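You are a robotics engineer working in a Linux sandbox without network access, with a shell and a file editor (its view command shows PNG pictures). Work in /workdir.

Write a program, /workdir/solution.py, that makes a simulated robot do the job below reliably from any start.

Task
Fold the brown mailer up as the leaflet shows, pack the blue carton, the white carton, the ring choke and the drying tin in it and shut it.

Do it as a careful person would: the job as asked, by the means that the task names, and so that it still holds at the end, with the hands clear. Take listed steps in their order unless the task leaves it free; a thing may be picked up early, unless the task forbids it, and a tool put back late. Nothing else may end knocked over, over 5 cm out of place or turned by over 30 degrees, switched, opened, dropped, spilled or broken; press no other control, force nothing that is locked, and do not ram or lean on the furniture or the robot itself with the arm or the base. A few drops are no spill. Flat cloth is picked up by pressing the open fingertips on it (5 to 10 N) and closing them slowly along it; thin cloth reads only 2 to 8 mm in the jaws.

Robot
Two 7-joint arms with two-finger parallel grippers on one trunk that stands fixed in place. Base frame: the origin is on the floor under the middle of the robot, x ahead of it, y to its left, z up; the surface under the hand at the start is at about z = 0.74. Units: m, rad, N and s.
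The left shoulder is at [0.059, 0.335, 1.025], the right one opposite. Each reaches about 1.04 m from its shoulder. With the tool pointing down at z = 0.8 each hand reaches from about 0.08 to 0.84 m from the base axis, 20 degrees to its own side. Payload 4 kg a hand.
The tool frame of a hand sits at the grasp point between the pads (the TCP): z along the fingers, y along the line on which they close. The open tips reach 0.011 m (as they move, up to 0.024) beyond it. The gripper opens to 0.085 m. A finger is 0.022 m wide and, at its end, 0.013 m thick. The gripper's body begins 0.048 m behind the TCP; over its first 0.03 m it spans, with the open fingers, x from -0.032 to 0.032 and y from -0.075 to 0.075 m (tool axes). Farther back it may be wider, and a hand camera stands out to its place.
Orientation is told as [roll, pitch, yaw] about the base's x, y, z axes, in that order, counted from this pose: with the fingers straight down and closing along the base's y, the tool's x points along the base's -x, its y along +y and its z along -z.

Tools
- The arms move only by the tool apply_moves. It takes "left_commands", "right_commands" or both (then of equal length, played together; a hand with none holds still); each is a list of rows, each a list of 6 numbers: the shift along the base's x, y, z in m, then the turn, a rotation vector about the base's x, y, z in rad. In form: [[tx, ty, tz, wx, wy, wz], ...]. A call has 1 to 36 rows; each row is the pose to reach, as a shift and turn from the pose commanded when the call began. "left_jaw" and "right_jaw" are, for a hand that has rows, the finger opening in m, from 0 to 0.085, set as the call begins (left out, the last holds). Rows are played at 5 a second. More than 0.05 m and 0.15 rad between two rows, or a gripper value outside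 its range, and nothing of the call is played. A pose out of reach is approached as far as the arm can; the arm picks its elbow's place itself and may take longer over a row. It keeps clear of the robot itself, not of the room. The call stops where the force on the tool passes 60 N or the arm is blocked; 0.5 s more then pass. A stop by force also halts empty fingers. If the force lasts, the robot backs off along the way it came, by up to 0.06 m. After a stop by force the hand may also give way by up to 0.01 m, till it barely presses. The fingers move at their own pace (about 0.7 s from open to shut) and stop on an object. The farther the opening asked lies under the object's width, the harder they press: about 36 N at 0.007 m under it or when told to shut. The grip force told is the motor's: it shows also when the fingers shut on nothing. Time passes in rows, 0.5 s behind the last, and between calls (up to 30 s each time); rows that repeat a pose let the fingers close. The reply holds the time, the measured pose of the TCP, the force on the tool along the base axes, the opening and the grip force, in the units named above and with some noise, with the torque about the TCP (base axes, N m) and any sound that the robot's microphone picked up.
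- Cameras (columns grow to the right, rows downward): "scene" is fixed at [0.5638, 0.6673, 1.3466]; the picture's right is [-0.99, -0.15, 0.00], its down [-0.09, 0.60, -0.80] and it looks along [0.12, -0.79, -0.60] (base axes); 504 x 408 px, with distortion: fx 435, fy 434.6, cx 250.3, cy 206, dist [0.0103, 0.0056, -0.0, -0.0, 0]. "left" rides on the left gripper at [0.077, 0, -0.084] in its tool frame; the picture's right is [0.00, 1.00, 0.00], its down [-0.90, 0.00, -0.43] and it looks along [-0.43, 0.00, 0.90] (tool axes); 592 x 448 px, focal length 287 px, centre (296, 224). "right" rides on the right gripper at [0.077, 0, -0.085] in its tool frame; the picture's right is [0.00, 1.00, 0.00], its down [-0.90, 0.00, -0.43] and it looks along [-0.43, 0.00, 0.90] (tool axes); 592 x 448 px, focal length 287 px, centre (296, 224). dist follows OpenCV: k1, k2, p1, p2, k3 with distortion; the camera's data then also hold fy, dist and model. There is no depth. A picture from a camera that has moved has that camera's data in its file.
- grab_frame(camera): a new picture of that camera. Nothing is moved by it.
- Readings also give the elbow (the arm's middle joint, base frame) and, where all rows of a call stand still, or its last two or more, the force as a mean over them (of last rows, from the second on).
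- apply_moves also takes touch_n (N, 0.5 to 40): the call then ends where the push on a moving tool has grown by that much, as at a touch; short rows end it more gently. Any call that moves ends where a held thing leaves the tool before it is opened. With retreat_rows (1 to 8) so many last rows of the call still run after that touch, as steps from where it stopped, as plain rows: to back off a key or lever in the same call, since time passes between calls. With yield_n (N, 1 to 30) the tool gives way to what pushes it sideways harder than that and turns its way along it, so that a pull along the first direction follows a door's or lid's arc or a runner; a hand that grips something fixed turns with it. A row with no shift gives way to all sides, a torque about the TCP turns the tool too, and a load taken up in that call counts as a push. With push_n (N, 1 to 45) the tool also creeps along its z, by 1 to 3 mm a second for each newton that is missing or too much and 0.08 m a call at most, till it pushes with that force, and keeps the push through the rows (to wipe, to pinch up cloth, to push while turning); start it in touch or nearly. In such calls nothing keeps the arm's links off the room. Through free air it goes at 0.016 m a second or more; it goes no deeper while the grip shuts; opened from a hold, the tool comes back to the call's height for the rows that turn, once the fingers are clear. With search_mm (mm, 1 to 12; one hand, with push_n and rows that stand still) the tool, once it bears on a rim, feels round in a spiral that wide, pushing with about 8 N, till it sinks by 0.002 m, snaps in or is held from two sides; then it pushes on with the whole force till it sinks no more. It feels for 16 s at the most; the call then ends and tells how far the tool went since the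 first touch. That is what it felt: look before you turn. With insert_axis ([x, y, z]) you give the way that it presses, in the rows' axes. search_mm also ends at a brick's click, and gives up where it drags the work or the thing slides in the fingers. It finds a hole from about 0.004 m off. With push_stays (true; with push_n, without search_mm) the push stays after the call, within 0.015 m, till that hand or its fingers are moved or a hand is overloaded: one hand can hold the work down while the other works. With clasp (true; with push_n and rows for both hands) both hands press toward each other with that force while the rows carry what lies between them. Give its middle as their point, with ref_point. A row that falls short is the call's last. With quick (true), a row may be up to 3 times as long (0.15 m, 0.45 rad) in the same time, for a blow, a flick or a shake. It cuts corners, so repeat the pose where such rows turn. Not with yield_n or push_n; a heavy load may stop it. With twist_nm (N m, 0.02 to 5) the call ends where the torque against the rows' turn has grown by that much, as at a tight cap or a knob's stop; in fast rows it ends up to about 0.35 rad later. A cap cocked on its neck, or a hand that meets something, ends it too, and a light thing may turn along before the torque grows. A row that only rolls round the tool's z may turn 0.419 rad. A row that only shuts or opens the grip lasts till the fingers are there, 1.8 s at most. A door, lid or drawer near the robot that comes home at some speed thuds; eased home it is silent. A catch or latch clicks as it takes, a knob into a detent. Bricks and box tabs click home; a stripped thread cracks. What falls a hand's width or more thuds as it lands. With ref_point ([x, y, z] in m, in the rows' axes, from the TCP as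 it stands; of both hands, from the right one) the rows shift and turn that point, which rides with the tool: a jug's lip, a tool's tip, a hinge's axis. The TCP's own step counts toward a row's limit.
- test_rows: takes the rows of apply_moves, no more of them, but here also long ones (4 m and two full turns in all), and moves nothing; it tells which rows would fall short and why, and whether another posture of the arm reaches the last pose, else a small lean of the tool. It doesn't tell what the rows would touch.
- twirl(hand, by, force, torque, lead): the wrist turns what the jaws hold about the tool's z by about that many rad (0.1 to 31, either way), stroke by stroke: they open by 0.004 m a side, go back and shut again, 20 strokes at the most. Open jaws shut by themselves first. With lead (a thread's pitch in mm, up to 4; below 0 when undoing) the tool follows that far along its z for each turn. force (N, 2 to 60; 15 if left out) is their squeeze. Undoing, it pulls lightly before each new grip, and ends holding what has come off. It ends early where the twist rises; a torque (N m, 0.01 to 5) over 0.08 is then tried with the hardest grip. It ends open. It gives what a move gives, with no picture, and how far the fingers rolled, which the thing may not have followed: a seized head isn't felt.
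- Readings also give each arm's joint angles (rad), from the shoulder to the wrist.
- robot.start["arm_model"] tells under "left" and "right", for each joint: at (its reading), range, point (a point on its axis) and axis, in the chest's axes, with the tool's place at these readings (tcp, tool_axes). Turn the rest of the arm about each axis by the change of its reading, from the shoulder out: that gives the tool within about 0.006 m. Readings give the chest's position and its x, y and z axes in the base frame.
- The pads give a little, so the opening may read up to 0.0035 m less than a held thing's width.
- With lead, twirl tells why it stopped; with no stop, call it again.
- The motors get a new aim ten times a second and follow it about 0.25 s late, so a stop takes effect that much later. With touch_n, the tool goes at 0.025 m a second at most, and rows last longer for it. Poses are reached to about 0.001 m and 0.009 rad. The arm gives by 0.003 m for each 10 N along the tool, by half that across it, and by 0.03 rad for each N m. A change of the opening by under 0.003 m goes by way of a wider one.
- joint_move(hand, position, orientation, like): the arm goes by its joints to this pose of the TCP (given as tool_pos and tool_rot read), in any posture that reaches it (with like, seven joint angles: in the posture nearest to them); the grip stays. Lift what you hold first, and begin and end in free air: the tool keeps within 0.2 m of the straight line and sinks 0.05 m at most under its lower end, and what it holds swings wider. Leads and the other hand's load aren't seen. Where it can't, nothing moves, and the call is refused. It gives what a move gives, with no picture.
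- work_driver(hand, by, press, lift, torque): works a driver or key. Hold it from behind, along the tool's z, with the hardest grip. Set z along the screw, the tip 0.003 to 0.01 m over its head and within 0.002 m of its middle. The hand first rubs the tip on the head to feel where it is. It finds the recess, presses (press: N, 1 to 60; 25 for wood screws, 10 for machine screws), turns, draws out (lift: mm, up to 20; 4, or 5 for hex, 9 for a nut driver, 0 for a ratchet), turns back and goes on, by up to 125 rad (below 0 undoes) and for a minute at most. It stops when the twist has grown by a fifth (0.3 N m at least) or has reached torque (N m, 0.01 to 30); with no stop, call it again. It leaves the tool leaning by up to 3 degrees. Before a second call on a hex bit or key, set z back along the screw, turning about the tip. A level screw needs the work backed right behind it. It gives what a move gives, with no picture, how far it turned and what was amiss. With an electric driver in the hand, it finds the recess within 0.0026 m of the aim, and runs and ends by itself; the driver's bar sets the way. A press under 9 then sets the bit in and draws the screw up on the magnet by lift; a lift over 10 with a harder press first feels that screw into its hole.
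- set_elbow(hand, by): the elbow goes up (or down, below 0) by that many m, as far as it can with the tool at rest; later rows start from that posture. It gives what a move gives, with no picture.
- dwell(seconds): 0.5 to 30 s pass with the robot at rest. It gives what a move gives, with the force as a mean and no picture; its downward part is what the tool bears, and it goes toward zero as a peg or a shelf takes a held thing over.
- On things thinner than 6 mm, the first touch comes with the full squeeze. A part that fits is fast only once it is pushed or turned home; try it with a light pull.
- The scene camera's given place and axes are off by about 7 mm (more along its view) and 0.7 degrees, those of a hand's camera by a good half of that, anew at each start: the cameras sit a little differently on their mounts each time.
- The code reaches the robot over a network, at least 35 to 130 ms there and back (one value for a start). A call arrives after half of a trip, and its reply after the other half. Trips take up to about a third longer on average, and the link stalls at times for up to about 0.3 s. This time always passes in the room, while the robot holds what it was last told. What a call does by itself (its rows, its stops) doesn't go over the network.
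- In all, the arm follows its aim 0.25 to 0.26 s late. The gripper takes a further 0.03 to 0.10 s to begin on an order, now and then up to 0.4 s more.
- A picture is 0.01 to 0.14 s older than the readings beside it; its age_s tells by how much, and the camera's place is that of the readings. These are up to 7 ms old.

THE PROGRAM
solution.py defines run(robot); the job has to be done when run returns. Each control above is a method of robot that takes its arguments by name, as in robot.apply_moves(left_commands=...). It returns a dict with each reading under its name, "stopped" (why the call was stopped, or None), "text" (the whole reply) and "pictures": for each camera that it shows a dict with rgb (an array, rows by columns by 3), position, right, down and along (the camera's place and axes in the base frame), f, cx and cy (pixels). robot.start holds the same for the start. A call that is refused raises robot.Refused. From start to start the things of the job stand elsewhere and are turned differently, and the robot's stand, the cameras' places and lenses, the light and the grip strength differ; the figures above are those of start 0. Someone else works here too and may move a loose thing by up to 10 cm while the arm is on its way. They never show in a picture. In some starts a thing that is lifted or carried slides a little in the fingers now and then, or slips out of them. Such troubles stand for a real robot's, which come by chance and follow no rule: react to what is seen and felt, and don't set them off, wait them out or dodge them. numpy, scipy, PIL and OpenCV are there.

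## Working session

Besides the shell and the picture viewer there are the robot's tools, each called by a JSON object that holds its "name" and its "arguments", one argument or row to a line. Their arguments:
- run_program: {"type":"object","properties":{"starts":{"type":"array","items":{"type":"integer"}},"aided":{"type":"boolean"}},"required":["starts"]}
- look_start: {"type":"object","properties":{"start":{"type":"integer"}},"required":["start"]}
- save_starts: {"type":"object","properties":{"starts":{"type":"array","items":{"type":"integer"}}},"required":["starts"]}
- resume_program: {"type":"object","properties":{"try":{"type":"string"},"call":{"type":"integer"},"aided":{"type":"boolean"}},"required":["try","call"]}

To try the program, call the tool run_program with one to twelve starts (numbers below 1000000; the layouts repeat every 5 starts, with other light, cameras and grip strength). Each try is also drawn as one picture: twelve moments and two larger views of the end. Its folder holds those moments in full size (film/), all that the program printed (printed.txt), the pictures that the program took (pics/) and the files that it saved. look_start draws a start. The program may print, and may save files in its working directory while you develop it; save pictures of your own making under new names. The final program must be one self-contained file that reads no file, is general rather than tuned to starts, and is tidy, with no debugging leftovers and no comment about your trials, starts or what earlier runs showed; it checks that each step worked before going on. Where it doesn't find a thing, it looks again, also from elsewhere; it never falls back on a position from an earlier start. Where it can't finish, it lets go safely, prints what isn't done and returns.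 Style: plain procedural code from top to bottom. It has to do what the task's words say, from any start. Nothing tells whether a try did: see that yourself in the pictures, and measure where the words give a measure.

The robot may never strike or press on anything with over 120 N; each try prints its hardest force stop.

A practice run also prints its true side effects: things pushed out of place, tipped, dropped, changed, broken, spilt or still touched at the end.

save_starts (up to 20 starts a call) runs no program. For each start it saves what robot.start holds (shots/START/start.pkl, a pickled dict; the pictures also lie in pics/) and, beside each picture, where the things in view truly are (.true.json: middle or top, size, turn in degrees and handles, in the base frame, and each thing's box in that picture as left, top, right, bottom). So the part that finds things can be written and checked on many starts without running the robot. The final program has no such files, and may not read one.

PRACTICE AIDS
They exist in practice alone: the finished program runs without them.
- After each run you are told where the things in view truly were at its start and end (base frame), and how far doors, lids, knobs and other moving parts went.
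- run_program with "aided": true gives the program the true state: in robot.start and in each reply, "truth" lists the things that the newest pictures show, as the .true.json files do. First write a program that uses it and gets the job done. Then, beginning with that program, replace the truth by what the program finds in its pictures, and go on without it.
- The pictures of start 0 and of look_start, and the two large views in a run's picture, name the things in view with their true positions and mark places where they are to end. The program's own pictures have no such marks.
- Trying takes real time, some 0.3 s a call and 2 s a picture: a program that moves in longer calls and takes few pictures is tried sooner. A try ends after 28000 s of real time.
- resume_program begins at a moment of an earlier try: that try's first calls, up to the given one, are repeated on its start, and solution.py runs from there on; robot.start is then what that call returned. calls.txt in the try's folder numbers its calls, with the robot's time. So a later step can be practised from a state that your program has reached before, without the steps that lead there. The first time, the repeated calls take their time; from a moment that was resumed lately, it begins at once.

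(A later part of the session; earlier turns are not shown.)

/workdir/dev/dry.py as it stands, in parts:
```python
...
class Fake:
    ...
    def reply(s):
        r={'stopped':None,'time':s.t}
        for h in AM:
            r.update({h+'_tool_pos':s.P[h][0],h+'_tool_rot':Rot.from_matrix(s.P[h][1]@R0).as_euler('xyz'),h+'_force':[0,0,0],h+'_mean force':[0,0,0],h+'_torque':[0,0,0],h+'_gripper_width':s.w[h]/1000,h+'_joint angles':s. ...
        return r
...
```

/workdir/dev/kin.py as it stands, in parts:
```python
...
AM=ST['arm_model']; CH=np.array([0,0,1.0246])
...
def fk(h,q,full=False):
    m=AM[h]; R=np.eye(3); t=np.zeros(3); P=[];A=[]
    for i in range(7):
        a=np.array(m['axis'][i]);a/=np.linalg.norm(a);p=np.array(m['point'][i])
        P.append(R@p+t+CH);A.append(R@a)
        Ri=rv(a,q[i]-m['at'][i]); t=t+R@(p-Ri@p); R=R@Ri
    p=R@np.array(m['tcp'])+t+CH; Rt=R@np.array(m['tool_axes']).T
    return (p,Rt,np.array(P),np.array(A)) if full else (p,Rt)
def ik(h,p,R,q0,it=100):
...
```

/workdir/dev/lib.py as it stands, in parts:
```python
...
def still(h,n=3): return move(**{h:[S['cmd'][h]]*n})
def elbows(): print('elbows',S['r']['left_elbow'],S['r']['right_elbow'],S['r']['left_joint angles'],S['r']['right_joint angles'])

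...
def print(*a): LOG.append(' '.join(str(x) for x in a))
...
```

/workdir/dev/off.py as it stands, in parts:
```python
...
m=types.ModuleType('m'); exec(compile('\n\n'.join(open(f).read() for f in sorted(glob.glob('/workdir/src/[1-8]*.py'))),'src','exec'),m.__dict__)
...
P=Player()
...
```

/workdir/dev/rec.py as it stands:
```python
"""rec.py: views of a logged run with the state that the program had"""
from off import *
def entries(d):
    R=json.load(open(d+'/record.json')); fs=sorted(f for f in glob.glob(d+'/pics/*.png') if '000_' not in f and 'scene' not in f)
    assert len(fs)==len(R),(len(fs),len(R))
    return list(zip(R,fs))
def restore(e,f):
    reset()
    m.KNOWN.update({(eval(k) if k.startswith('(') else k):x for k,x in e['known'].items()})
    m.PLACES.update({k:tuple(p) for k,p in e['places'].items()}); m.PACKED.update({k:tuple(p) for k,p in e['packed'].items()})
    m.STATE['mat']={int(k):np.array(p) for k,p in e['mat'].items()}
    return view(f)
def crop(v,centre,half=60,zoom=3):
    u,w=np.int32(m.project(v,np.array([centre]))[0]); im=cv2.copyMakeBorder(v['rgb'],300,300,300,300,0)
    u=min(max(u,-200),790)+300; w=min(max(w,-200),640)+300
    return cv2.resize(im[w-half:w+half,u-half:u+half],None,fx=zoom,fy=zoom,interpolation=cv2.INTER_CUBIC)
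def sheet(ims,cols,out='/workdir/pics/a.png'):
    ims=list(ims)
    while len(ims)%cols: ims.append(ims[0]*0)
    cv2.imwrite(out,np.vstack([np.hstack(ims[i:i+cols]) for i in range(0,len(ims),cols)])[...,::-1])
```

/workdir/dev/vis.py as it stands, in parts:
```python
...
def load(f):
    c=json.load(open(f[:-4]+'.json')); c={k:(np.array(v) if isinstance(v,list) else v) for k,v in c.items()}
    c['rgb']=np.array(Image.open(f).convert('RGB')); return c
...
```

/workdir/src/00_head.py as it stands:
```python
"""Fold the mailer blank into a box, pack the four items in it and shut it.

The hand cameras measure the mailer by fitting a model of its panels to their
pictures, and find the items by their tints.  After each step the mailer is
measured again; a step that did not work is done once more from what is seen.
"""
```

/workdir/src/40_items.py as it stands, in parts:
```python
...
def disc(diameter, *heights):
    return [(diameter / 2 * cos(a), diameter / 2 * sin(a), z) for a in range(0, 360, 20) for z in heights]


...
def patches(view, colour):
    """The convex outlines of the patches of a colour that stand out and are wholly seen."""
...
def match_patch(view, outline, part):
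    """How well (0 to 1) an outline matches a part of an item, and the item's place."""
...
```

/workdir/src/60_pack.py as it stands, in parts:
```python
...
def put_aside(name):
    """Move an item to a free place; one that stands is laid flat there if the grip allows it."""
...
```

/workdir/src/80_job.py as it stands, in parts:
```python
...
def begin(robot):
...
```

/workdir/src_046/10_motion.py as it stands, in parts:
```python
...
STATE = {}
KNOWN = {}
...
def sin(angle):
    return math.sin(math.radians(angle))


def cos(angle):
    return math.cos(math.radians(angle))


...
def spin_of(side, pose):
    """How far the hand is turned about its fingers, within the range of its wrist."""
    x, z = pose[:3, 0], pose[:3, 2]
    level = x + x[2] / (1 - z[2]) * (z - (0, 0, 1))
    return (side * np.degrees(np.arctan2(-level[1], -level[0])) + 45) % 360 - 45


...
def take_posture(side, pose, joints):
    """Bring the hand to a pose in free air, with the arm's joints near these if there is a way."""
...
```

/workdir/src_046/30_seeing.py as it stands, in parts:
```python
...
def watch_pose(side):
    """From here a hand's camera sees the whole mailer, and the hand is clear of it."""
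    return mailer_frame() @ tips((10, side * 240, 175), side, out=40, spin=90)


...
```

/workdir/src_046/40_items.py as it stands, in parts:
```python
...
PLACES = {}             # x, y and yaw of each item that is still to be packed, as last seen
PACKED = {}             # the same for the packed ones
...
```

View /workdir/pics/a.png

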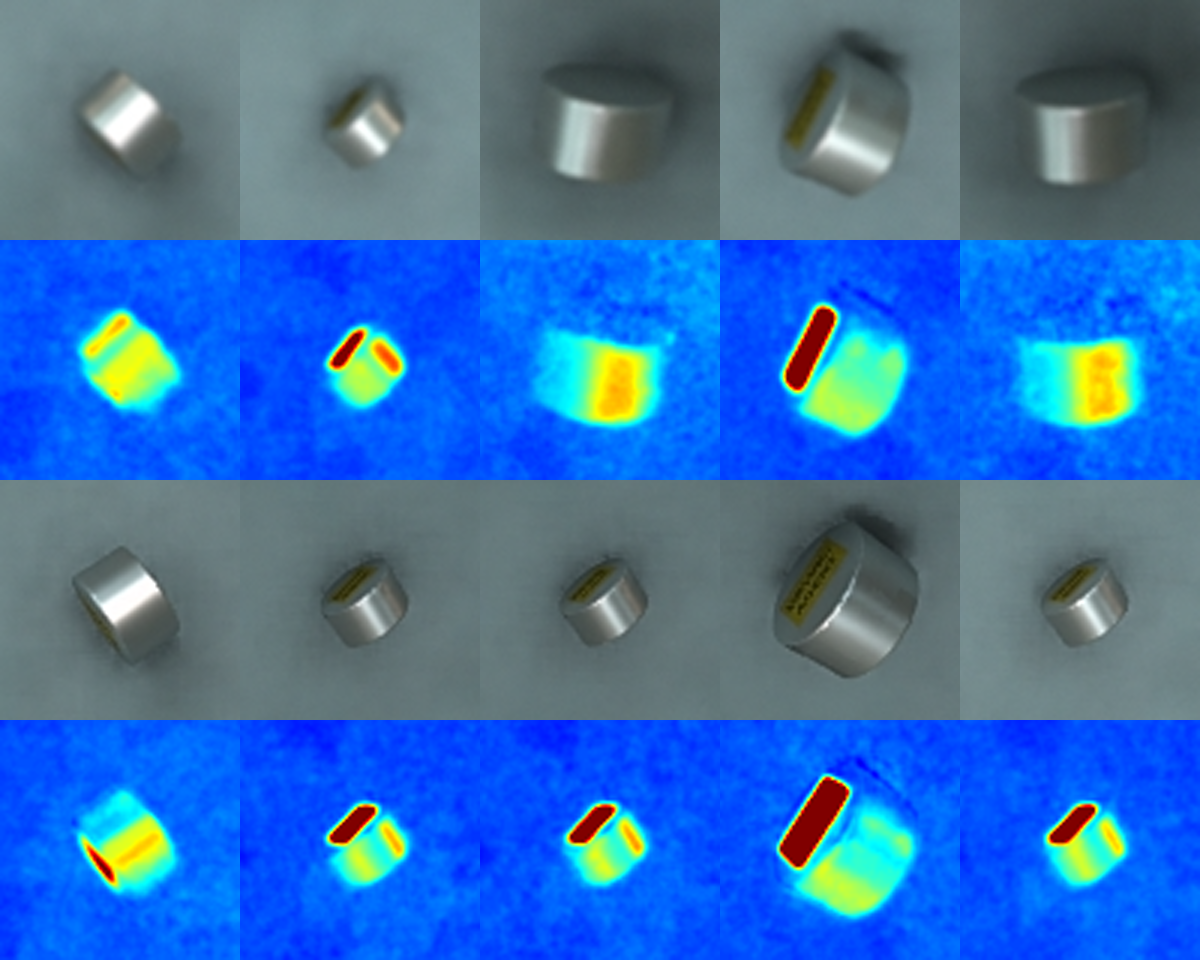

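```bash
cd /workdir && cat dev/kin.py | head -70; sed -n 528,537p runs/052_start66/calls.txt | cut -c1-260; grep -n -B3 -A12 'upper arm' runs/052_start67/log.txt | cut -c1-170 | head -40; grep -n -B12 -A6 'did not get' runs/052_start70/log.txt | cut -c1-210
```

```text
import numpy as np, pickle
from scipy.spatial.transform import Rotation as Rot
R0=np.diag([-1.,1,-1])
def rot(rpy): return Rot.from_euler('xyz',rpy).as_matrix()@R0
ST=pickle.load(open('/workdir/shots/0/start.pkl','rb'))
AM=ST['arm_model']; CH=np.array([0,0,1.0246])
def rv(a,t):
    K=np.array([[0,-a[2],a[1]],[a[2],0,-a[0]],[-a[1],a[0],0]]); return np.eye(3)+np.sin(t)*K+(1-np.cos(t))*K@K
def fk(h,q,full=False):
    m=AM[h]; R=np.eye(3); t=np.zeros(3); P=[];A=[]
    for i in range(7):
        a=np.array(m['axis'][i]);a/=np.linalg.norm(a);p=np.array(m['point'][i])
        P.append(R@p+t+CH);A.append(R@a)
        Ri=rv(a,q[i]-m['at'][i]); t=t+R@(p-Ri@p); R=R@Ri
    p=R@np.array(m['tcp'])+t+CH; Rt=R@np.array(m['tool_axes']).T
    return (p,Rt,np.array(P),np.array(A)) if full else (p,Rt)
def ik(h,p,R,q0,it=100):
    q=np.array(q0,float); lim=np.array(AM[h]['range'])
    for k in range(it):
        pp,RR,P,A=fk(h,q,True)
        e=np.r_[p-pp,0.3*Rot.from_matrix(R@RR.T).as_rotvec()]
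        if np.linalg.norm(e)<2e-4: break
        J=np.vstack([np.cross(A,pp-P).T,0.3*A.T])
        free=np.ones(7)
        for _ in range(3):
            Jf=J*free
            dq=Jf.T@np.linalg.solve(Jf@Jf.T+1e-4*np.eye(6),e)
            bad=((q>=lim[:,1]-1e-6)&(dq>0))|((q<=lim[:,0]+1e-6)&(dq<0))
            if not bad.any(): break
            free[bad]=0
        s=np.abs(dq).max(); dq*=min(1,0.2/(s+1e-9))
        q=np.clip(q+dq,lim[:,0],lim[:,1])
    return q,np.linalg.norm(e)
if __name__=='__main__':
    for h in AM:
        p,R,P,A=fk(h,np.zeros(7),True); print(h,p.round(4),R.round(2),P.round(4),A.round(2))
    print(fk('left',[0.44, 1.182, -0.55, 0.035, 0.703, 1.588, 2.71]))
    for pitch in (0,-0.3,-0.6,-0.9,-1.2):
      for z in (0.765,0.85,0.95):
        q=AM['left']['at']; 
        for x in np.arange(0.5,1.2,0.01):
            q,e=ik('left',np.array([x,0,z]),rot([0,pitch,0]),q)
            if e>1e-3: print(pitch,z,x-0.01); break
528 1148.0 s grab_frame
529 1149.7 s apply_moves
530 1152.1 s apply_moves
531 1153.8 s apply_moves
532 1157.7 s apply_moves
533 1158.8 s set_elbow
534 1161.4 s apply_moves
535 1164.1 s apply_moves
536 1165.5 s apply_moves
537 1166.7 s apply_moves
95-STEP [206] pack_item ['blue carton'] 0
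96-  see [208] blue carton 0.96 [609, -319, 94]  [ 0.1 -0.5 -0.6]
97-[211] 484s picked blue carton | r [50, -321, 8] F[0.6, 0.2, 0.3] w36.3 e-0.32 | LBE=89.5 LIW=86.1 LOW=89.5 LWT=93.2 RBE=89.5 RIW=85.9 ROW=89.5 RWT=93.4 M[560, 2, 741] 
98:   !212 apply_moves stopped in row 14 (right hand): the arm was blocked (upper arm on something outside); the commanded pose is now the measured one the right upper ar
99-   !212 apply_moves [0.2768, -0.641, 1.2048]
100:   !213 set_elbow  right hand out of reach, approached as far as the arm can: row 1 the right upper arm leant on something, up to 19 N: 
101-   !213 set_elbow [0.3461, -0.4775, 1.2976]
102-   !214 apply_moves [0.3771, -0.524, 1.2209]
103-   !215 set_elbow  right hand out of reach, approached as far as the arm can: row 1
104-   !215 set_elbow [0.3992, -0.4831, 1.229]
105-DROP stand blue carton [37, -238, 27] yaw 65.0 tilt 90
106-Trying to pack the blue carton: (stood).
107-STEP [218] pack_item ['blue carton'] 1
108-LOOK [225] 507s q=0.07 (560,1,-0.3) [-0.2 -0.9 -0.3] FW=88(88) BW=90(88)
109-  see [228] blue carton 0.93 [597, -237, 156] (36, 22, 56) [  0.9   0.5 -89.4] tilt 90 z [0.74, 0.796]
110-  see [228] white carton 0.95 [652, 289, 123]  [2.6 0.3 0.6]
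111-  see [228] ring choke 0.85 [726, 217, 6]  [-0.5  0.1  0. ]
112-  see [228] drying tin 0.89 [733, -298, 90]  [ 1.5 -0.2 -0. ]
113-  see [231] blue carton 0.94 [597, -238, 155] (36, 22, 56) [  0.6  -0.8 -89.6] tilt 90 z [0.74, 0.796]
114-[234] 528s picked blue carton | r [37, -239, 16] F[0.5, -0.7, 0.6] w35.8 e-0.29 | BW=87.6 FW=87.8 LOW=89.5 LWT=93.2 RBE=89.5 RIW=85.9 ROW=89.5 RWT=93.4 M[560, 2, 741]
115:   !235 apply_moves stopped in row 12 (right hand): the arm was blocked (upper arm on something outside); the commanded pose is now the measured one the right upper a
116-   !235 apply_moves [0.2669, -0.6412, 1.2203]
117:   !236 set_elbow  right hand out of reach, approached as far as the arm can: row 1 the right upper arm leant on something, up to 12 N: 
118-   !236 set_elbow [0.3259, -0.4999, 1.3072]
119-[238] 541s down | r [40, -239, 16] F[0.7, 0.5, 2.3] w35.8 e-0.19 | BW=87.6 LOW=89.5 LWT=93.2 RBE=89.5 RIW=85.9 ROW=89.5 RWT=93.4 M[560, 2, 741] y0 t0
120-Trying to pack the blue carton: the blue carton did not get to its place.
121-STEP [240] pack_item ['blue carton'] 2
122-LOOK [247] 561s q=0.07 (560,0,-0.3) [-0.2 -1.5 -0.3] FW=88 BW=90(88)
123-  see [250] blue carton 0.93 [600, -236, 155] (36, 22, 56) [  1.    0.3 -89.9] tilt 90 z [0.74, 0.796]
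124-  see [250] white carton 0.95 [652, 289, 123]  [ 3.  -0.3  0.9]
125-  see [250] ring choke 0.83 [727, 218, 46]  [-0.2  1.  -0. ]
126-  see [250] drying tin 0.88 [732, -298, 89]  [ 1.3 -0.3 -0. ]
127-  see [253] blue carton 0.93 [599, -238, 155] (36, 22, 56) [  0.3  -1.5 -89.9] tilt 90 z [0.74, 0.796]
128-[256] 582s picked blue carton | r [41, -238, 18] F[-0.4, 0.2, 0.4] w35.8 e-0.29 | BW=87.6 FW=87.8 LOW=89.5 LWT=93.2 RBE=89.5 RIW=85.9 ROW=89.5 RWT=93.4 M[560, 2, 741]
129:   !257 apply_moves stopped in row 12 (right hand): the arm was blocked (upper arm on something outside); the commanded pose is now the measured one the right upper a
130-   !257 apply_moves [0.2635, -0.6414, 1.2175]
131:   !258 set_elbow  right hand out of reach, approached as far as the arm can: row 1 the right upper arm leant on something, up to 18 N: 
132-   !258 set_elbow [0.3194, -0.5046, 1.3034]
133-   !260 apply_moves stopped in row 7 (right hand): the force on the tool changed by as much as was asked; the commanded pose now lies on the row's lin
134-[260] 595s down | r [41, -238, 18] F[0.2, 0.5, 0.2] w35.8 e-0.45 | BW=87.6 LOW=89.5 LWT=93.2 RBE=89.5 RIW=85.9 ROW=89.5 RWT=93.4 M[560, 2, 741] y0 t0
110-   !235 apply_moves stopped in row 17 (right hand): the arm was blocked (upper arm on something outside); the commanded pose is now the measured one the right upper arm leant on something, up to 40 N: 
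111-   !235 apply_moves [0.2445, -0.6459, 1.2424]
112-   !236 set_elbow  right hand out of reach, approached as far as the arm can: row 1 the right upper arm leant on something, up to 35 N: 
113-   !236 set_elbow [0.2789, -0.5439, 1.3138]
114-   !237 apply_moves stopped in row 4 (right hand): the arm was blocked (upper arm on something outside); the commanded pose is now the measured one the right upper arm leant on something, up to 97 N: 
115-   !237 apply_moves [0.2461, -0.6463, 1.2335]
116-[237] 545s down | r [5, -308, 50] F[-0.3, -0.2, -1.0] w55.8 e-0.65 | LFE=89.5 LIW=85.1 LOW=89.5 LWT=94.2 RBE=89.5 RIW=86.3 ROW=89.5 RWT=93.0 M[561, -3, 741] y-1 t0
117-   !238 set_elbow  right hand out of reach, approached as far as the arm can: row 1 the right upper arm leant on something, up to 22 N: 
118-   !238 set_elbow [0.2679, -0.5738, 1.2964]
119-   !239 apply_moves [0.2679, -0.5738, 1.2964]
120-   !240 set_elbow  right hand out of reach, approached as far as the arm can: row 1
121-   !240 set_elbow [0.2947, -0.4917, 1.3348]
122:Trying to pack the blue carton: the blue carton did not get to its place.
123-STEP [241] pack_item ['blue carton'] 2
124-LOOK [248] 562s q=0.07 (560,-4,-0.5) [-0.8 -0.8  0.5] FW=88 BW=91
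125-  see [251] blue carton 0.94 [563, -313, 139]  [-0.7 -0.2 -0.1]
126-  see [251] white carton 0.95 [700, 284, 85]  [-0.8 -0.4 -0.7]
127-  see [251] ring choke 0.87 [540, 341, 26]  [-0.7  0.1 -0. ]
128-  see [251] drying tin 0.90 [725, -274, 97]  [ 1.3 -0.1 -0. ]
```

```bash
cd /workdir && cat dev/dry.py; cat dev/mk2.sh dev/final.sh; cat dev/lib2.py 2>/dev/null | head -70; ls dev
```

```text
"""Offline dry run: reach, joint limits, hand-hand and hand-table clearance."""
import sys, numpy as np, pickle, importlib.util
sys.path.insert(0,'/workdir/dev')
from kin import fk, ik, AM, rot, R0
from scipy.spatial.transform import Rotation as Rot
def hand_boxes(w):
    """(lo,hi) boxes in the tool frame, mm"""
    L=24+0.0674*w-0.002634*w*w; h=w/2; l0=np.interp(w,[0,45,85],[25,34,44]); B=[]
    for s in (1,-1):
        for x,y0,y1,a,b in ((11,h,h+8,0,6),(11,h,h+14,6,l0),(13,h+8,h+np.interp(w,[0,45],[35,38]),l0,l0+14),(20,min(h,20),np.interp(w,[0,45,85],[41,61,80]),l0+14,L+70)):
            B.append(([-x,min(s*y0,s*y1),L-b],[x,max(s*y0,s*y1),L-a]))
    B+= [([-20,-40,-80],[20,40,-48]),([-35,-38,-135],[35,38,-78]),([35,-15,-110],[95,15,-80]),([-58,-18,-114],[-35,18,-78]),([-42,-46,-165],[77,46,-135]),([-42,-42,-330],[42,42,-165])]
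    return np.array(B,float)
def box_points(B,d=9):
    P=[]
    for lo,hi in B:
        g=[np.linspace(a,b,max(2,int((b-a)/d)+1)) for a,b in zip(lo,hi)]
        G=np.stack(np.meshgrid(*g,indexing='ij'),-1); m=np.ones(G.shape[:3],bool); m[1:-1,1:-1,1:-1]=False; P.append(G[m])
    return np.vstack(P)
def dist(P,B):
    d=np.maximum(B[None,:,0]-P[:,None],P[:,None]-B[None,:,1]); return np.linalg.norm(np.maximum(d,0),axis=2).min()
def segdist(a,b,c,d):
    t=np.linspace(0,1,12)[:,None]; return np.linalg.norm((a+(b-a)*t)[:,None]-(c+(d-c)*t)[None],axis=2).min()
class Fake:
    class Refused(Exception): pass
    def __init__(s,k=2):
        st=pickle.load(open(f'/workdir/shots/{k}/start.pkl','rb')); s.start=st; s.t=0; s.n=0; s.pts={}; s.hook=None
        s.q={h:np.array(st[h+'_joint angles']) for h in AM}; s.w={h:85 for h in AM}
        s.P={h:(np.array(st[h+'_tool_pos']),rot(st[h+'_tool_rot'])) for h in AM}
    def reply(s):
        r={'stopped':None,'time':s.t}
        for h in AM:
            r.update({h+'_tool_pos':s.P[h][0],h+'_tool_rot':Rot.from_matrix(s.P[h][1]@R0).as_euler('xyz'),h+'_force':[0,0,0],h+'_mean force':[0,0,0],h+'_torque':[0,0,0],h+'_gripper_width':s.w[h]/1000,h+'_joint angles':s.q[h],h+'_grasp_force':0,h+'_elbow':fk(h,s.q[h],True)[2][3]})
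        return r
    def world(s,h):
        w=round(s.w[h])
        if w not in s.pts: s.pts[w]=box_points(hand_boxes(w))
        return s.pts[w]@s.P[h][1].T+1000*s.P[h][0]
    def apply_moves(s,**k):
        s.n+=1; H=[h for h in AM if h+'_commands' in k]; P0=dict(s.P); N=len(k[H[0]+'_commands']); bad={}
        for h in H:
            if h+'_jaw' in k: s.w[h]=k[h+'_jaw']*1000
        for i in range(N):
            for h in H:
                row=np.array(k[h+'_commands'][i]); s.P[h]=(P0[h][0]+row[:3],Rot.from_rotvec(row[3:]).as_matrix()@P0[h][1])
                s.q[h],e=ik(h,*s.P[h],s.q[h],40)
                if e>2e-3: bad[h+' reach']=max(bad.get(h+' reach',0),round(e*1000))
                lim=np.array(AM[h]['range']); m=np.minimum(s.q[h]-lim[:,0],lim[:,1]-s.q[h])
                if m.min()<0.05: bad[h+' limit']=int(m.argmin())+1
                W=s.world(h); W=W[W[:,0]>476]
                if s.hook: s.hook(h,W,bad)
                if len(W) and W[:,2].min()<737: bad[h+' table']=round(W[:,2].min()-740)
            Q=(s.world('left')-1000*s.P['right'][0])@s.P['right'][1]
            d=dist(Q[::2],hand_boxes(s.w['right']))
            if d<15: bad['hands']=min(bad.get('hands',99),round(d))
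            J={h:fk(h,s.q[h],True)[2] for h in AM}
            d=min(segdist(J['left'][a],J['left'][a+2] if a<5 else s.P['left'][0]-s.P['left'][1][:,2]*.165,J['right'][b],J['right'][b+2] if b<5 else s.P['right'][0]-s.P['right'][1][:,2]*.165) for a in (3,5) for b in (3,5))
            if d<0.12: bad['arms']=min(bad.get('arms',999),round(d*1000))
            if J['right'][3][1]<-0.56: bad['elbow y']=round(float(J['right'][3][1]),2)
        s.t+=N*0.2+0.6
        if bad:
            import traceback
            where=[f'{f.name}:{f.lineno}' for f in traceback.extract_stack() if 'solution' in f.filename and f.name not in('run','f','move','go','main','order','move_both','do_step')]
            print('call',s.n,bad,where,*([{h:(J[h][3].round(2).tolist(),J[h][5].round(2).tolist()) for h in AM}] if 'arms' in bad else []))
        return s.reply()
    def set_elbow(s,hand,by):
        s.n+=1; z0=fk(hand,s.q[hand],True)[2][3][2]
        for _ in range(40):
            best=s.q[hand]
            for d in (-0.06,0.06):
                q,e=ik(hand,*s.P[hand],s.q[hand]+np.array([0,0,d,0,0,0,0]))
                if e<1e-3 and fk(hand,q,True)[2][3][2]>fk(hand,best,True)[2][3][2]: best=q
            s.q[hand]=best
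            if fk(hand,best,True)[2][3][2]>z0+by: break
        return s.reply()
    def joint_move(s,hand,position,orientation,like):
        s.n+=1; s.P[hand]=(np.array(position),rot(orientation)); s.q[hand],e=ik(hand,*s.P[hand],like); return s.reply()
    def dwell(s,seconds): s.n+=1; s.t+=seconds; return s.reply()
    def grab_frame(s,camera): s.n+=1; return dict(s.reply(),pictures={camera:s.start['pictures'][camera]})
LAY=[((610,-42,-4),(639,-344,-59),(701,284,-94),(540,217,0),(724,-274,0)),((608,-44,9),(581,-362,-110),(770,188,-76),(559,285,0),(793,-295,0)),((602,3,-6),(609,-319,-85),(649,289,-58),(727,217,0),(731,-298,0)),((608,32,8),(524,-219,-78),(835,248,-58),(612,370,0),(772,-231,0)),((623,-51,15),(657,-328,-86),(665,294,-85),(595,332,0),(754,-322,0))]
if __name__=='__main__':
    sys.path.insert(0,'/workdir'); import solution as m, traceback
    k=int(sys.argv[1]) if len(sys.argv)>1 else 2; f=Fake(k); L=LAY[k%5]
    m.note=lambda tag,*a:print('  ',tag,round(m.spin_of(a[0],m.STATE['aim'][a[0]])),m.STATE['aim'][a[0]][:3,3].round()) if tag.startswith(('picked','down')) else None
    m.DRY=True; m.pinch=lambda s,p:m.set_jaw(s,0); m.bear_down=lambda *a,**k:True; m.take_view=lambda s:None; m.misfit=lambda *a:0; m.holds=lambda *a:True
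    m.measure_mailer=lambda v,e:{**m.KNOWN,**e}; m.search_mailer=lambda v:m.KNOWN.update(zip(('x','y','yaw'),L[0])) or True
    m.fit_mailer=lambda v,k,*a:k; m.find_edge=lambda v:480; m.print=print; m.look_at_mailer=m._look
    def sight(v,names,least=0,slack=0):
        if not m.PLACES and not m.PACKED: m.PLACES.update(zip(m.SIZES,L[1:]))
        return []
    m.sight_items=sight
    if len(sys.argv)>2: L=eval(sys.argv[2])
    _press=m.press_side
    def press(*a): _press(*a); m.STATE['clicks']+=1; return True
    m.press_side=press
    LOW={}
    def hook(h,W,bad):
        st=[x.name for x in traceback.extract_stack()]
        if not {'pack_item','put_aside'}&set(st) and len(W) and m.KNOWN['x']<560:
            P=W[W[:,2]<740+28]; fn=[x for x in st if x in ('slide_blank','fold_back_wall','fold_front_wall','fold_ear','crease_side','roll_side')]; P=P[np.abs(P[:,1])>150]
            for u,v in P[:,:2]-(552,0): key=(*fn,h[0],int(u//30*30)); LOW[key]=max(LOW.get(key,0),abs(v))
        if m.KNOWN['back wall'] and not {'fold_wing','crease_tuck','close_lid','hold_box','fold_back_wall'}&set(st) and not m.KNOWN['tuck']:
            pan=m.mailer_panels(m.KNOWN); Q=np.vstack([(p*a[:,None]+(1-p)*a).reshape(-1,3) for a in (pan[3],pan[4],pan[8],pan[14]) for p in (.125,.25,.375,.5)])
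            dd=dist((Q-1000*f.P[h][0])@f.P[h][1],hand_boxes(f.w[h]))
            if dd<8: bad[h+' lid']=min(bad.get(h+' lid',99),round(dd))
    f.hook=hook
    m.main(m.Spy(f)); print('calls',f.n,'time',round(f.t))
#!/bin/bash
# usage: mk2.sh experiment.py  -> solution.py = src parts + hooks + experiment
cd /workdir; (for f in src/[1-8]*.py; do cat $f; echo; echo; done; cat dev/hooks.py "$@") > solution.py
python3 -m py_compile solution.py
#!/bin/bash
# final.sh -> clean solution.py (no hooks, no notes)
cd /workdir; python3 - <<'P'
import glob,re
parts=[open(f).read().strip('\n') for f in sorted(glob.glob('src/[1-8]*.py'))]
s=open('src/00_head.py').read()+'\n'+'\n\n\n'.join(parts)+'\n'
s=re.sub(r'^ *note\(.*\n','',s,flags=re.M)
open('solution.py','w').write(s); compile(s,'solution.py','exec')
P
grep -n "note\|truth\|open(" solution.py; wc solution.py
col.py
dry.py
e1.py
e2.py
e3.py
e4.py
e5.py
e6.py
e7.py
ed.py
edge.py
final.sh
g1.py
hooks.py
it0.py
it1.py
it2.py
it3.py
it4.py
j7.py
kin.py
last.sh
lib.py
lk.py
lk2.py
log.sh
mc.py
mk.sh
mk2.sh
mont.py
off.py
post.py
rec.py
res.py
rv.py
t.py
un.py
v1.py
vis.py
x0.py
x1.py
x10.py
x11.py
x12.py
x2.py
x3.py
x4.py
x5.py
x6.py
x7.py
x8.py
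x9.py
```

```bash
cd /workdir && cat > dev/el.py <<'E'
"""elbow prediction for put_aside / put_in_box with the differential IK"""
import sys; sys.path.insert(0,'/workdir/dev')
from rec import *
import dry, kin
class Arm(dry.Fake):
    def apply_moves(s,**k):
        s.n+=1; P0=dict(s.P)
        for h in kin.AM:
            if h+'_jaw' in k: s.w[h]=k[h+'_jaw']*1000
            for row in map(np.array,k.get(h+'_commands',[])):
                s.P[h]=(P0[h][0]+row[:3],dry.Rot.from_rotvec(row[3:]).as_matrix()@P0[h][1])
                s.q[h],e=kin.ik(h,*s.P[h],s.q[h],30); s.err=max(s.err,e)
                if h=='right': s.low=min(s.low,kin.fk(h,s.q[h],True)[2][3][1])
                lim=np.array(kin.AM[h]['range']); mm=np.minimum(s.q[h]-lim[:,0],lim[:,1]-s.q[h])
                if mm.min()<0.03: s.lim.add(int(mm.argmin())+1)
        return s.reply()
def setup(e):
    f=Arm(0); f.low=0; f.err=0; f.lim=set(); m.begin(f)
    m.KNOWN.update({(eval(k) if k.startswith('(') else k):x for k,x in e['known'].items()})
    m.PLACES.update({k:tuple(p) for k,p in e['places'].items()}); m.PACKED.update({k:tuple(p) for k,p in e['packed'].items()})
    for s in m.HAND: m.take_posture(s,m.watch_pose(s),m.WATCH_POSTURE)
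    m.take_view=lambda s:None; m.sight_items=lambda *a:[]; m.holds=lambda *a:True
    return f
if __name__=='__main__':
  for s,call,name,shape in ((66,528,'drying tin',(34,20,34)),(67,231,'blue carton',(36,22,56)),(70,231,'blue carton',None)):
    e=min(json.load(open(f'runs/052_start{s}/record.json')),key=lambda e:abs(e['call']-call)); f=setup(e)
    if shape: m.SHAPES[name]=shape
    else: m.SHAPES[name]=(56,22,36)
    m.note=lambda tag,side:print(' ',tag,side,'spin',round(m.spin_of(side,m.STATE['aim'][side])),m.STATE['aim'][side][:3,3].round(),'z',m.STATE['aim'][side][:3,2].round(2),'elbow',f.reply()['right_elbow'].round(2),'low',round(f.low,2),f.lim,f.q['right'].round(2))
    print(s,e['call'],m.PLACES[name]); m.put_aside(name)
  print(np.round(kin.AM['right']['range'],2))
E
python3 -W ignore dev/el.py; sed -n 96,109p runs/052_start70/log.txt | cut -c1-150; grep -h "elbow\| \[0\.[0-9]*, -0\.[0-9]*, 1\." runs/046_start3[0148]/log.txt | cut -c1-120 | head -30
```

```text
66 528 (603.553626206037, -233.08295741254398, 132.500412191171)
  picked drying tin -1 spin 137 [ 604. -233.  771.] z [ 0.  0. -1.] elbow [ 0.38 -0.27  1.3 ] low -0.49 set() [ 0.21  0.87  0.07  1.45 -0.07  0.82  0.62]
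  down -1 spin 137 [ 651. -288.  760.] z [ 0.64  0.59 -0.5 ] elbow [ 0.28 -0.68  1.07] low -0.68 set() [-0.99  1.48 -1.04  1.89  0.09 -0.14  1.49]
67 231 (596.8763201293069, -236.52969041913843, 155.56181911377232)
  picked blue carton -1 spin 114 [ 597. -237.  782.] z [ 0.  0. -1.] elbow [ 0.37 -0.29  1.3 ] low -0.48 set() [ 0.16  0.84 -0.02  1.47  0.02  0.83  0.96]
  down -1 spin 144 [ 592. -347.  767.] z [ 0.7  0.5 -0.5] elbow [ 0.21 -0.72  1.09] low -0.72 set() [-1.17  1.43 -0.98  2.09  0.29 -0.27  1.3 ]
70 231 (562.91077154245, -127.59601200818481, -3.3363834973631925)
  picked blue carton -1 spin 93 [ 562. -141.  762.] z [ 0.04  0.71 -0.71] elbow [ 0.4  -0.48  1.23] low -0.52 set() [-0.4   1.07 -0.56  1.68 -0.58  0.57  2.12]
  down -1 spin 93 [ 560. -324.  769.] z [-0.02 -0.26 -0.97] elbow [ 0.36 -0.24  1.31] low -0.54 set() [0.31 0.83 0.23 1.62 0.12 0.76 1.27]
[[-3.05  3.05]
 [-2.2   2.2 ]
 [-3.05  3.05]
 [ 0.03  2.53]
 [-3.05  3.05]
 [-2.04  2.04]
 [-3.05  3.05]]
STEP [208] pack_item ['blue carton'] 0
  see [210] blue carton 0.96 [640, -344, 121]  [ 0.8 -0.   0.1]
[213] 492s picked blue carton | r [84, -338, 8] F[0.0, 0.2, -0.2] w36.0 e-0.36 | LBE=89.5 LFE=89.5 LIW=85.1 LOW=89.5 LWT=94.2 RBE=89.5 ROW=89.5 RWT=93
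DROP at v=121 tilt -13 blue carton [4, -123, 11] yaw -4.0 tilt 0
Trying to pack the blue carton: (dropped).
STEP [218] pack_item ['blue carton'] 1
LOOK [225] 512s q=0.08 (560,-4,-0.5) [-0.6 -0.6  0.5] FW=88 BW=90
  see [225] blue carton 0.94 [563, -128, -3]  [-0.1 -0.6  0.7]
  see [228] blue carton 0.95 [563, -126, -3]  [-0.4  1.   1.1]
  see [228] white carton 0.94 [700, 283, 86]  [-1.2 -0.6 -0.1]
  see [228] ring choke 0.84 [541, 341, 41]  [-0.4 -0.  -0. ]
  see [228] drying tin 0.91 [726, -274, 91]  [ 1.6 -0.  -0. ]
  see [231] blue carton 0.97 [563, -128, -3]  [-0.4 -1.   0.5]
[234] 533s picked blue carton | r [3, -125, 8] F[0.9, -0.6, 0.6] w55.8 e-0.49 | BW=88.4 FW=87.9 LWT=94.2 RBE=89.5 RIW=86.3 ROW=89.5 RWT=93.0 M[561, -3
   !84 apply_moves [0.2829, -0.5261, 1.3243]
   !91 set_elbow  right hand out of reach, approached as far as the arm can: row 1
   !91 set_elbow [0.3022, -0.417, 1.3576]
   !116 apply_moves [0.3568, -0.5703, 1.209]
   !118 set_elbow  right hand out of reach, approached as far as the arm can: row 1
   !118 set_elbow [0.3839, -0.4926, 1.2362]
   !140 apply_moves [0.332, -0.5533, 1.2546]
   !141 set_elbow  right hand out of reach, approached as far as the arm can: row 1
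   !141 set_elbow [0.3538, -0.4902, 1.2786]
   !238 apply_moves [0.2861, -0.5238, 1.321]
   !259 apply_moves [0.2891, -0.523, 1.3204]
   !263 set_elbow  right hand out of reach, approached as far as the arm can: row 1
   !263 set_elbow [0.3002, -0.4503, 1.3504]
   !101 apply_moves [0.2921, -0.5271, 1.3124]
   !108 set_elbow  right hand out of reach, approached as far as the arm can: row 1
   !108 set_elbow [0.3164, -0.3972, 1.3524]
   !135 apply_moves [0.3606, -0.5625, 1.2082]
   !137 set_elbow  right hand out of reach, approached as far as the arm can: row 1
   !137 set_elbow [0.3892, -0.4877, 1.2383]
   !157 apply_moves [0.3343, -0.5537, 1.2539]
   !158 set_elbow  right hand out of reach, approached as far as the arm can: row 1
   !158 set_elbow [0.3576, -0.4866, 1.2781]
   !255 apply_moves [0.2974, -0.5265, 1.3129]
   !268 set_elbow  right hand out of reach, approached as far as the arm can: row 1
   !268 set_elbow [0.3126, -0.4279, 1.3458]
   !92 apply_moves [0.3556, -0.5296, 1.2476]
   !93 set_elbow  right hand out of reach, approached as far as the arm can: row 1
   !93 set_elbow [0.3705, -0.4859, 1.2612]
   !117 apply_moves [0.36, -0.5578, 1.2119]
   !119 set_elbow  right hand out of reach, approached as far as the arm can: row 1
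```

```bash
cd /workdir && cat > /tmp/a.py <<'E'
import sys; sys.path.insert(0,'/workdir/dev')
from rec import *
def band(A): return [(17*m.sin(a),y,17+17*m.cos(a)) for a in np.linspace(-A,A,7) for y in (-10,10)]
G={'disc':m.disc(34,20),**{A:band(A) for A in (50,60,75,90,180)}}
for s,calls in ((66,(470,473,476,486,489,528)),(71,(465,468,485,488,498)),):
    for e,f in entries(f'runs/052_start{s}'):
        if e['call'] in calls and e['side']==-1:
            v=restore(e,f); t=e['truth'].get('drying tin'); c=1000*np.array(t['centre']); O=m.patches(v,'grey'); out=[]
            for k,part in G.items():
                q,p=max([m.match_patch(v,o,part) for o in O]+[(0,(0,0,0))],key=lambda r:r[0])
                out.append(f"{k}: {q:.2f} e{np.hypot(p[0]-c[0],p[1]-c[1]):.0f} y{(p[2]-t['yaw']+90)%180-90:.0f}")
            print(s,e['call'],' | '.join(out))
E
python3 -W ignore /tmp/a.py
```

```text
66 470 disc: 0.00 e177 y61 | 50: 0.00 e169 y-44 | 60: 0.00 e170 y-44 | 75: 0.00 e172 y-44 | 90: 0.00 e173 y-44 | 180: 0.00 e181 y-44
66 473 disc: 0.87 e3 y77 | 50: 0.88 e3 y-8 | 60: 0.91 e2 y-3 | 75: 0.86 e1 y10 | 90: 0.88 e1 y5 | 180: 0.93 e4 y6
66 476 disc: 0.83 e3 y63 | 50: 0.87 e2 y-2 | 60: 0.91 e0 y1 | 75: 0.94 e1 y1 | 90: 0.88 e2 y-2 | 180: 0.80 e3 y-16
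66 486 disc: 0.88 e2 y66 | 50: 0.91 e4 y-4 | 60: 0.90 e2 y-4 | 75: 0.87 e1 y3 | 90: 0.88 e1 y-4 | 180: 0.93 e3 y-1
66 489 disc: 0.76 e7 y87 | 50: 0.76 e5 y-53 | 60: 0.84 e2 y19 | 75: 0.91 e1 y6 | 90: 0.90 e2 y4 | 180: 0.89 e6 y8
66 528 disc: 0.81 e4 y78 | 50: 0.84 e1 y0 | 60: 0.93 e0 y0 | 75: 0.91 e1 y1 | 90: 0.85 e3 y1 | 180: 0.81 e4 y-5
71 465 disc: 0.80 e285 y-78 | 50: 0.74 e272 y52 | 60: 0.80 e275 y52 | 75: 0.78 e280 y52 | 90: 0.70 e285 y52 | 180: 0.60 e287 y10
71 468 disc: 0.81 e5 y57 | 50: 0.85 e4 y2 | 60: 0.91 e3 y3 | 75: 0.93 e2 y3 | 90: 0.89 e3 y10 | 180: 0.83 e6 y14
71 485 disc: 0.85 e3 y71 | 50: 0.88 e3 y-7 | 60: 0.90 e2 y-3 | 75: 0.90 e1 y-4 | 90: 0.95 e1 y0 | 180: 0.85 e3 y10
71 488 disc: 0.76 e7 y-87 | 50: 0.77 e3 y-2 | 60: 0.84 e2 y4 | 75: 0.88 e2 y10 | 90: 0.91 e3 y8 | 180: 0.84 e6 y12
71 498 disc: 0.85 e4 y-78 | 50: 0.86 e2 y-1 | 60: 0.92 e2 y-1 | 75: 0.92 e2 y4 | 90: 0.92 e2 y8 | 180: 0.83 e5 y14
```

```bash
cd /workdir && cat > /tmp/a.py <<'E'
import sys; sys.path.insert(0,'/workdir/dev')
from rec import *
def band(A,r,w): return [(r*m.sin(a),y,20+r*m.cos(a)) for a in np.linspace(-A,A,9) for y in (-w,w)]
G={'flat':m.disc(39, 9, 14) + m.disc(32, 19),**{(A,w):band(A,19,w) for A,w in ((70,6),(70,7),(85,6),(85,7),(180,6))}}
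for s,calls in ((68,(375,378,381,394)),(72,(312,315,318,331)),(73,(381,384,387,400))):
    for e,f in entries(f'runs/052_start{s}'):
        if e['call'] in calls and e['side']==1:
            v=restore(e,f); t=e['truth'].get('ring choke'); c=1000*np.array(t['centre']); O=m.patches(v,'copper'); out=[]
            for k,part in G.items():
                q,p=max([m.match_patch(v,o,part) for o in O]+[(0,(0,0,0))],key=lambda r:r[0])
                out.append(f"{k}: {q:.2f} e{np.hypot(p[0]-c[0],p[1]-c[1]):.0f} y{(p[2]-t['yaw']+90)%180-90:.0f}")
            print(s,e['call'],' | '.join(out))
E
python3 -W ignore /tmp/a.py
```

```text
68 381 flat: 0.00 e9 y-61 | (70, 6): 0.90 e1 y-3 | (70, 7): 0.80 e2 y-3 | (85, 6): 0.79 e3 y-5 | (85, 7): 0.71 e4 y-3 | (180, 6): 0.64 e3 y-15
68 394 flat: 0.00 e9 y-46 | (70, 6): 0.91 e1 y-3 | (70, 7): 0.81 e2 y-3 | (85, 6): 0.80 e3 y-2 | (85, 7): 0.72 e4 y-3 | (180, 6): 0.65 e3 y-16
72 318 flat: 0.00 e10 y-39 | (70, 6): 0.84 e3 y3 | (70, 7): 0.75 e4 y3 | (85, 6): 0.74 e3 y10 | (85, 7): 0.66 e2 y-11 | (180, 6): 0.59 e5 y19
72 331 flat: 0.00 e10 y-39 | (70, 6): 0.84 e3 y4 | (70, 7): 0.75 e4 y4 | (85, 6): 0.74 e4 y11 | (85, 7): 0.67 e3 y16 | (180, 6): 0.60 e5 y20
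73 387 flat: 0.00 e9 y-43 | (70, 6): 0.87 e3 y-2 | (70, 7): 0.77 e4 y-2 | (85, 6): 0.77 e4 y-2 | (85, 7): 0.69 e5 y-2 | (180, 6): 0.62 e4 y10
73 400 flat: 0.00 e9 y-43 | (70, 6): 0.92 e2 y-2 | (70, 7): 0.81 e3 y-2 | (85, 6): 0.81 e4 y-2 | (85, 7): 0.73 e5 y-2 | (180, 6): 0.66 e4 y8
```

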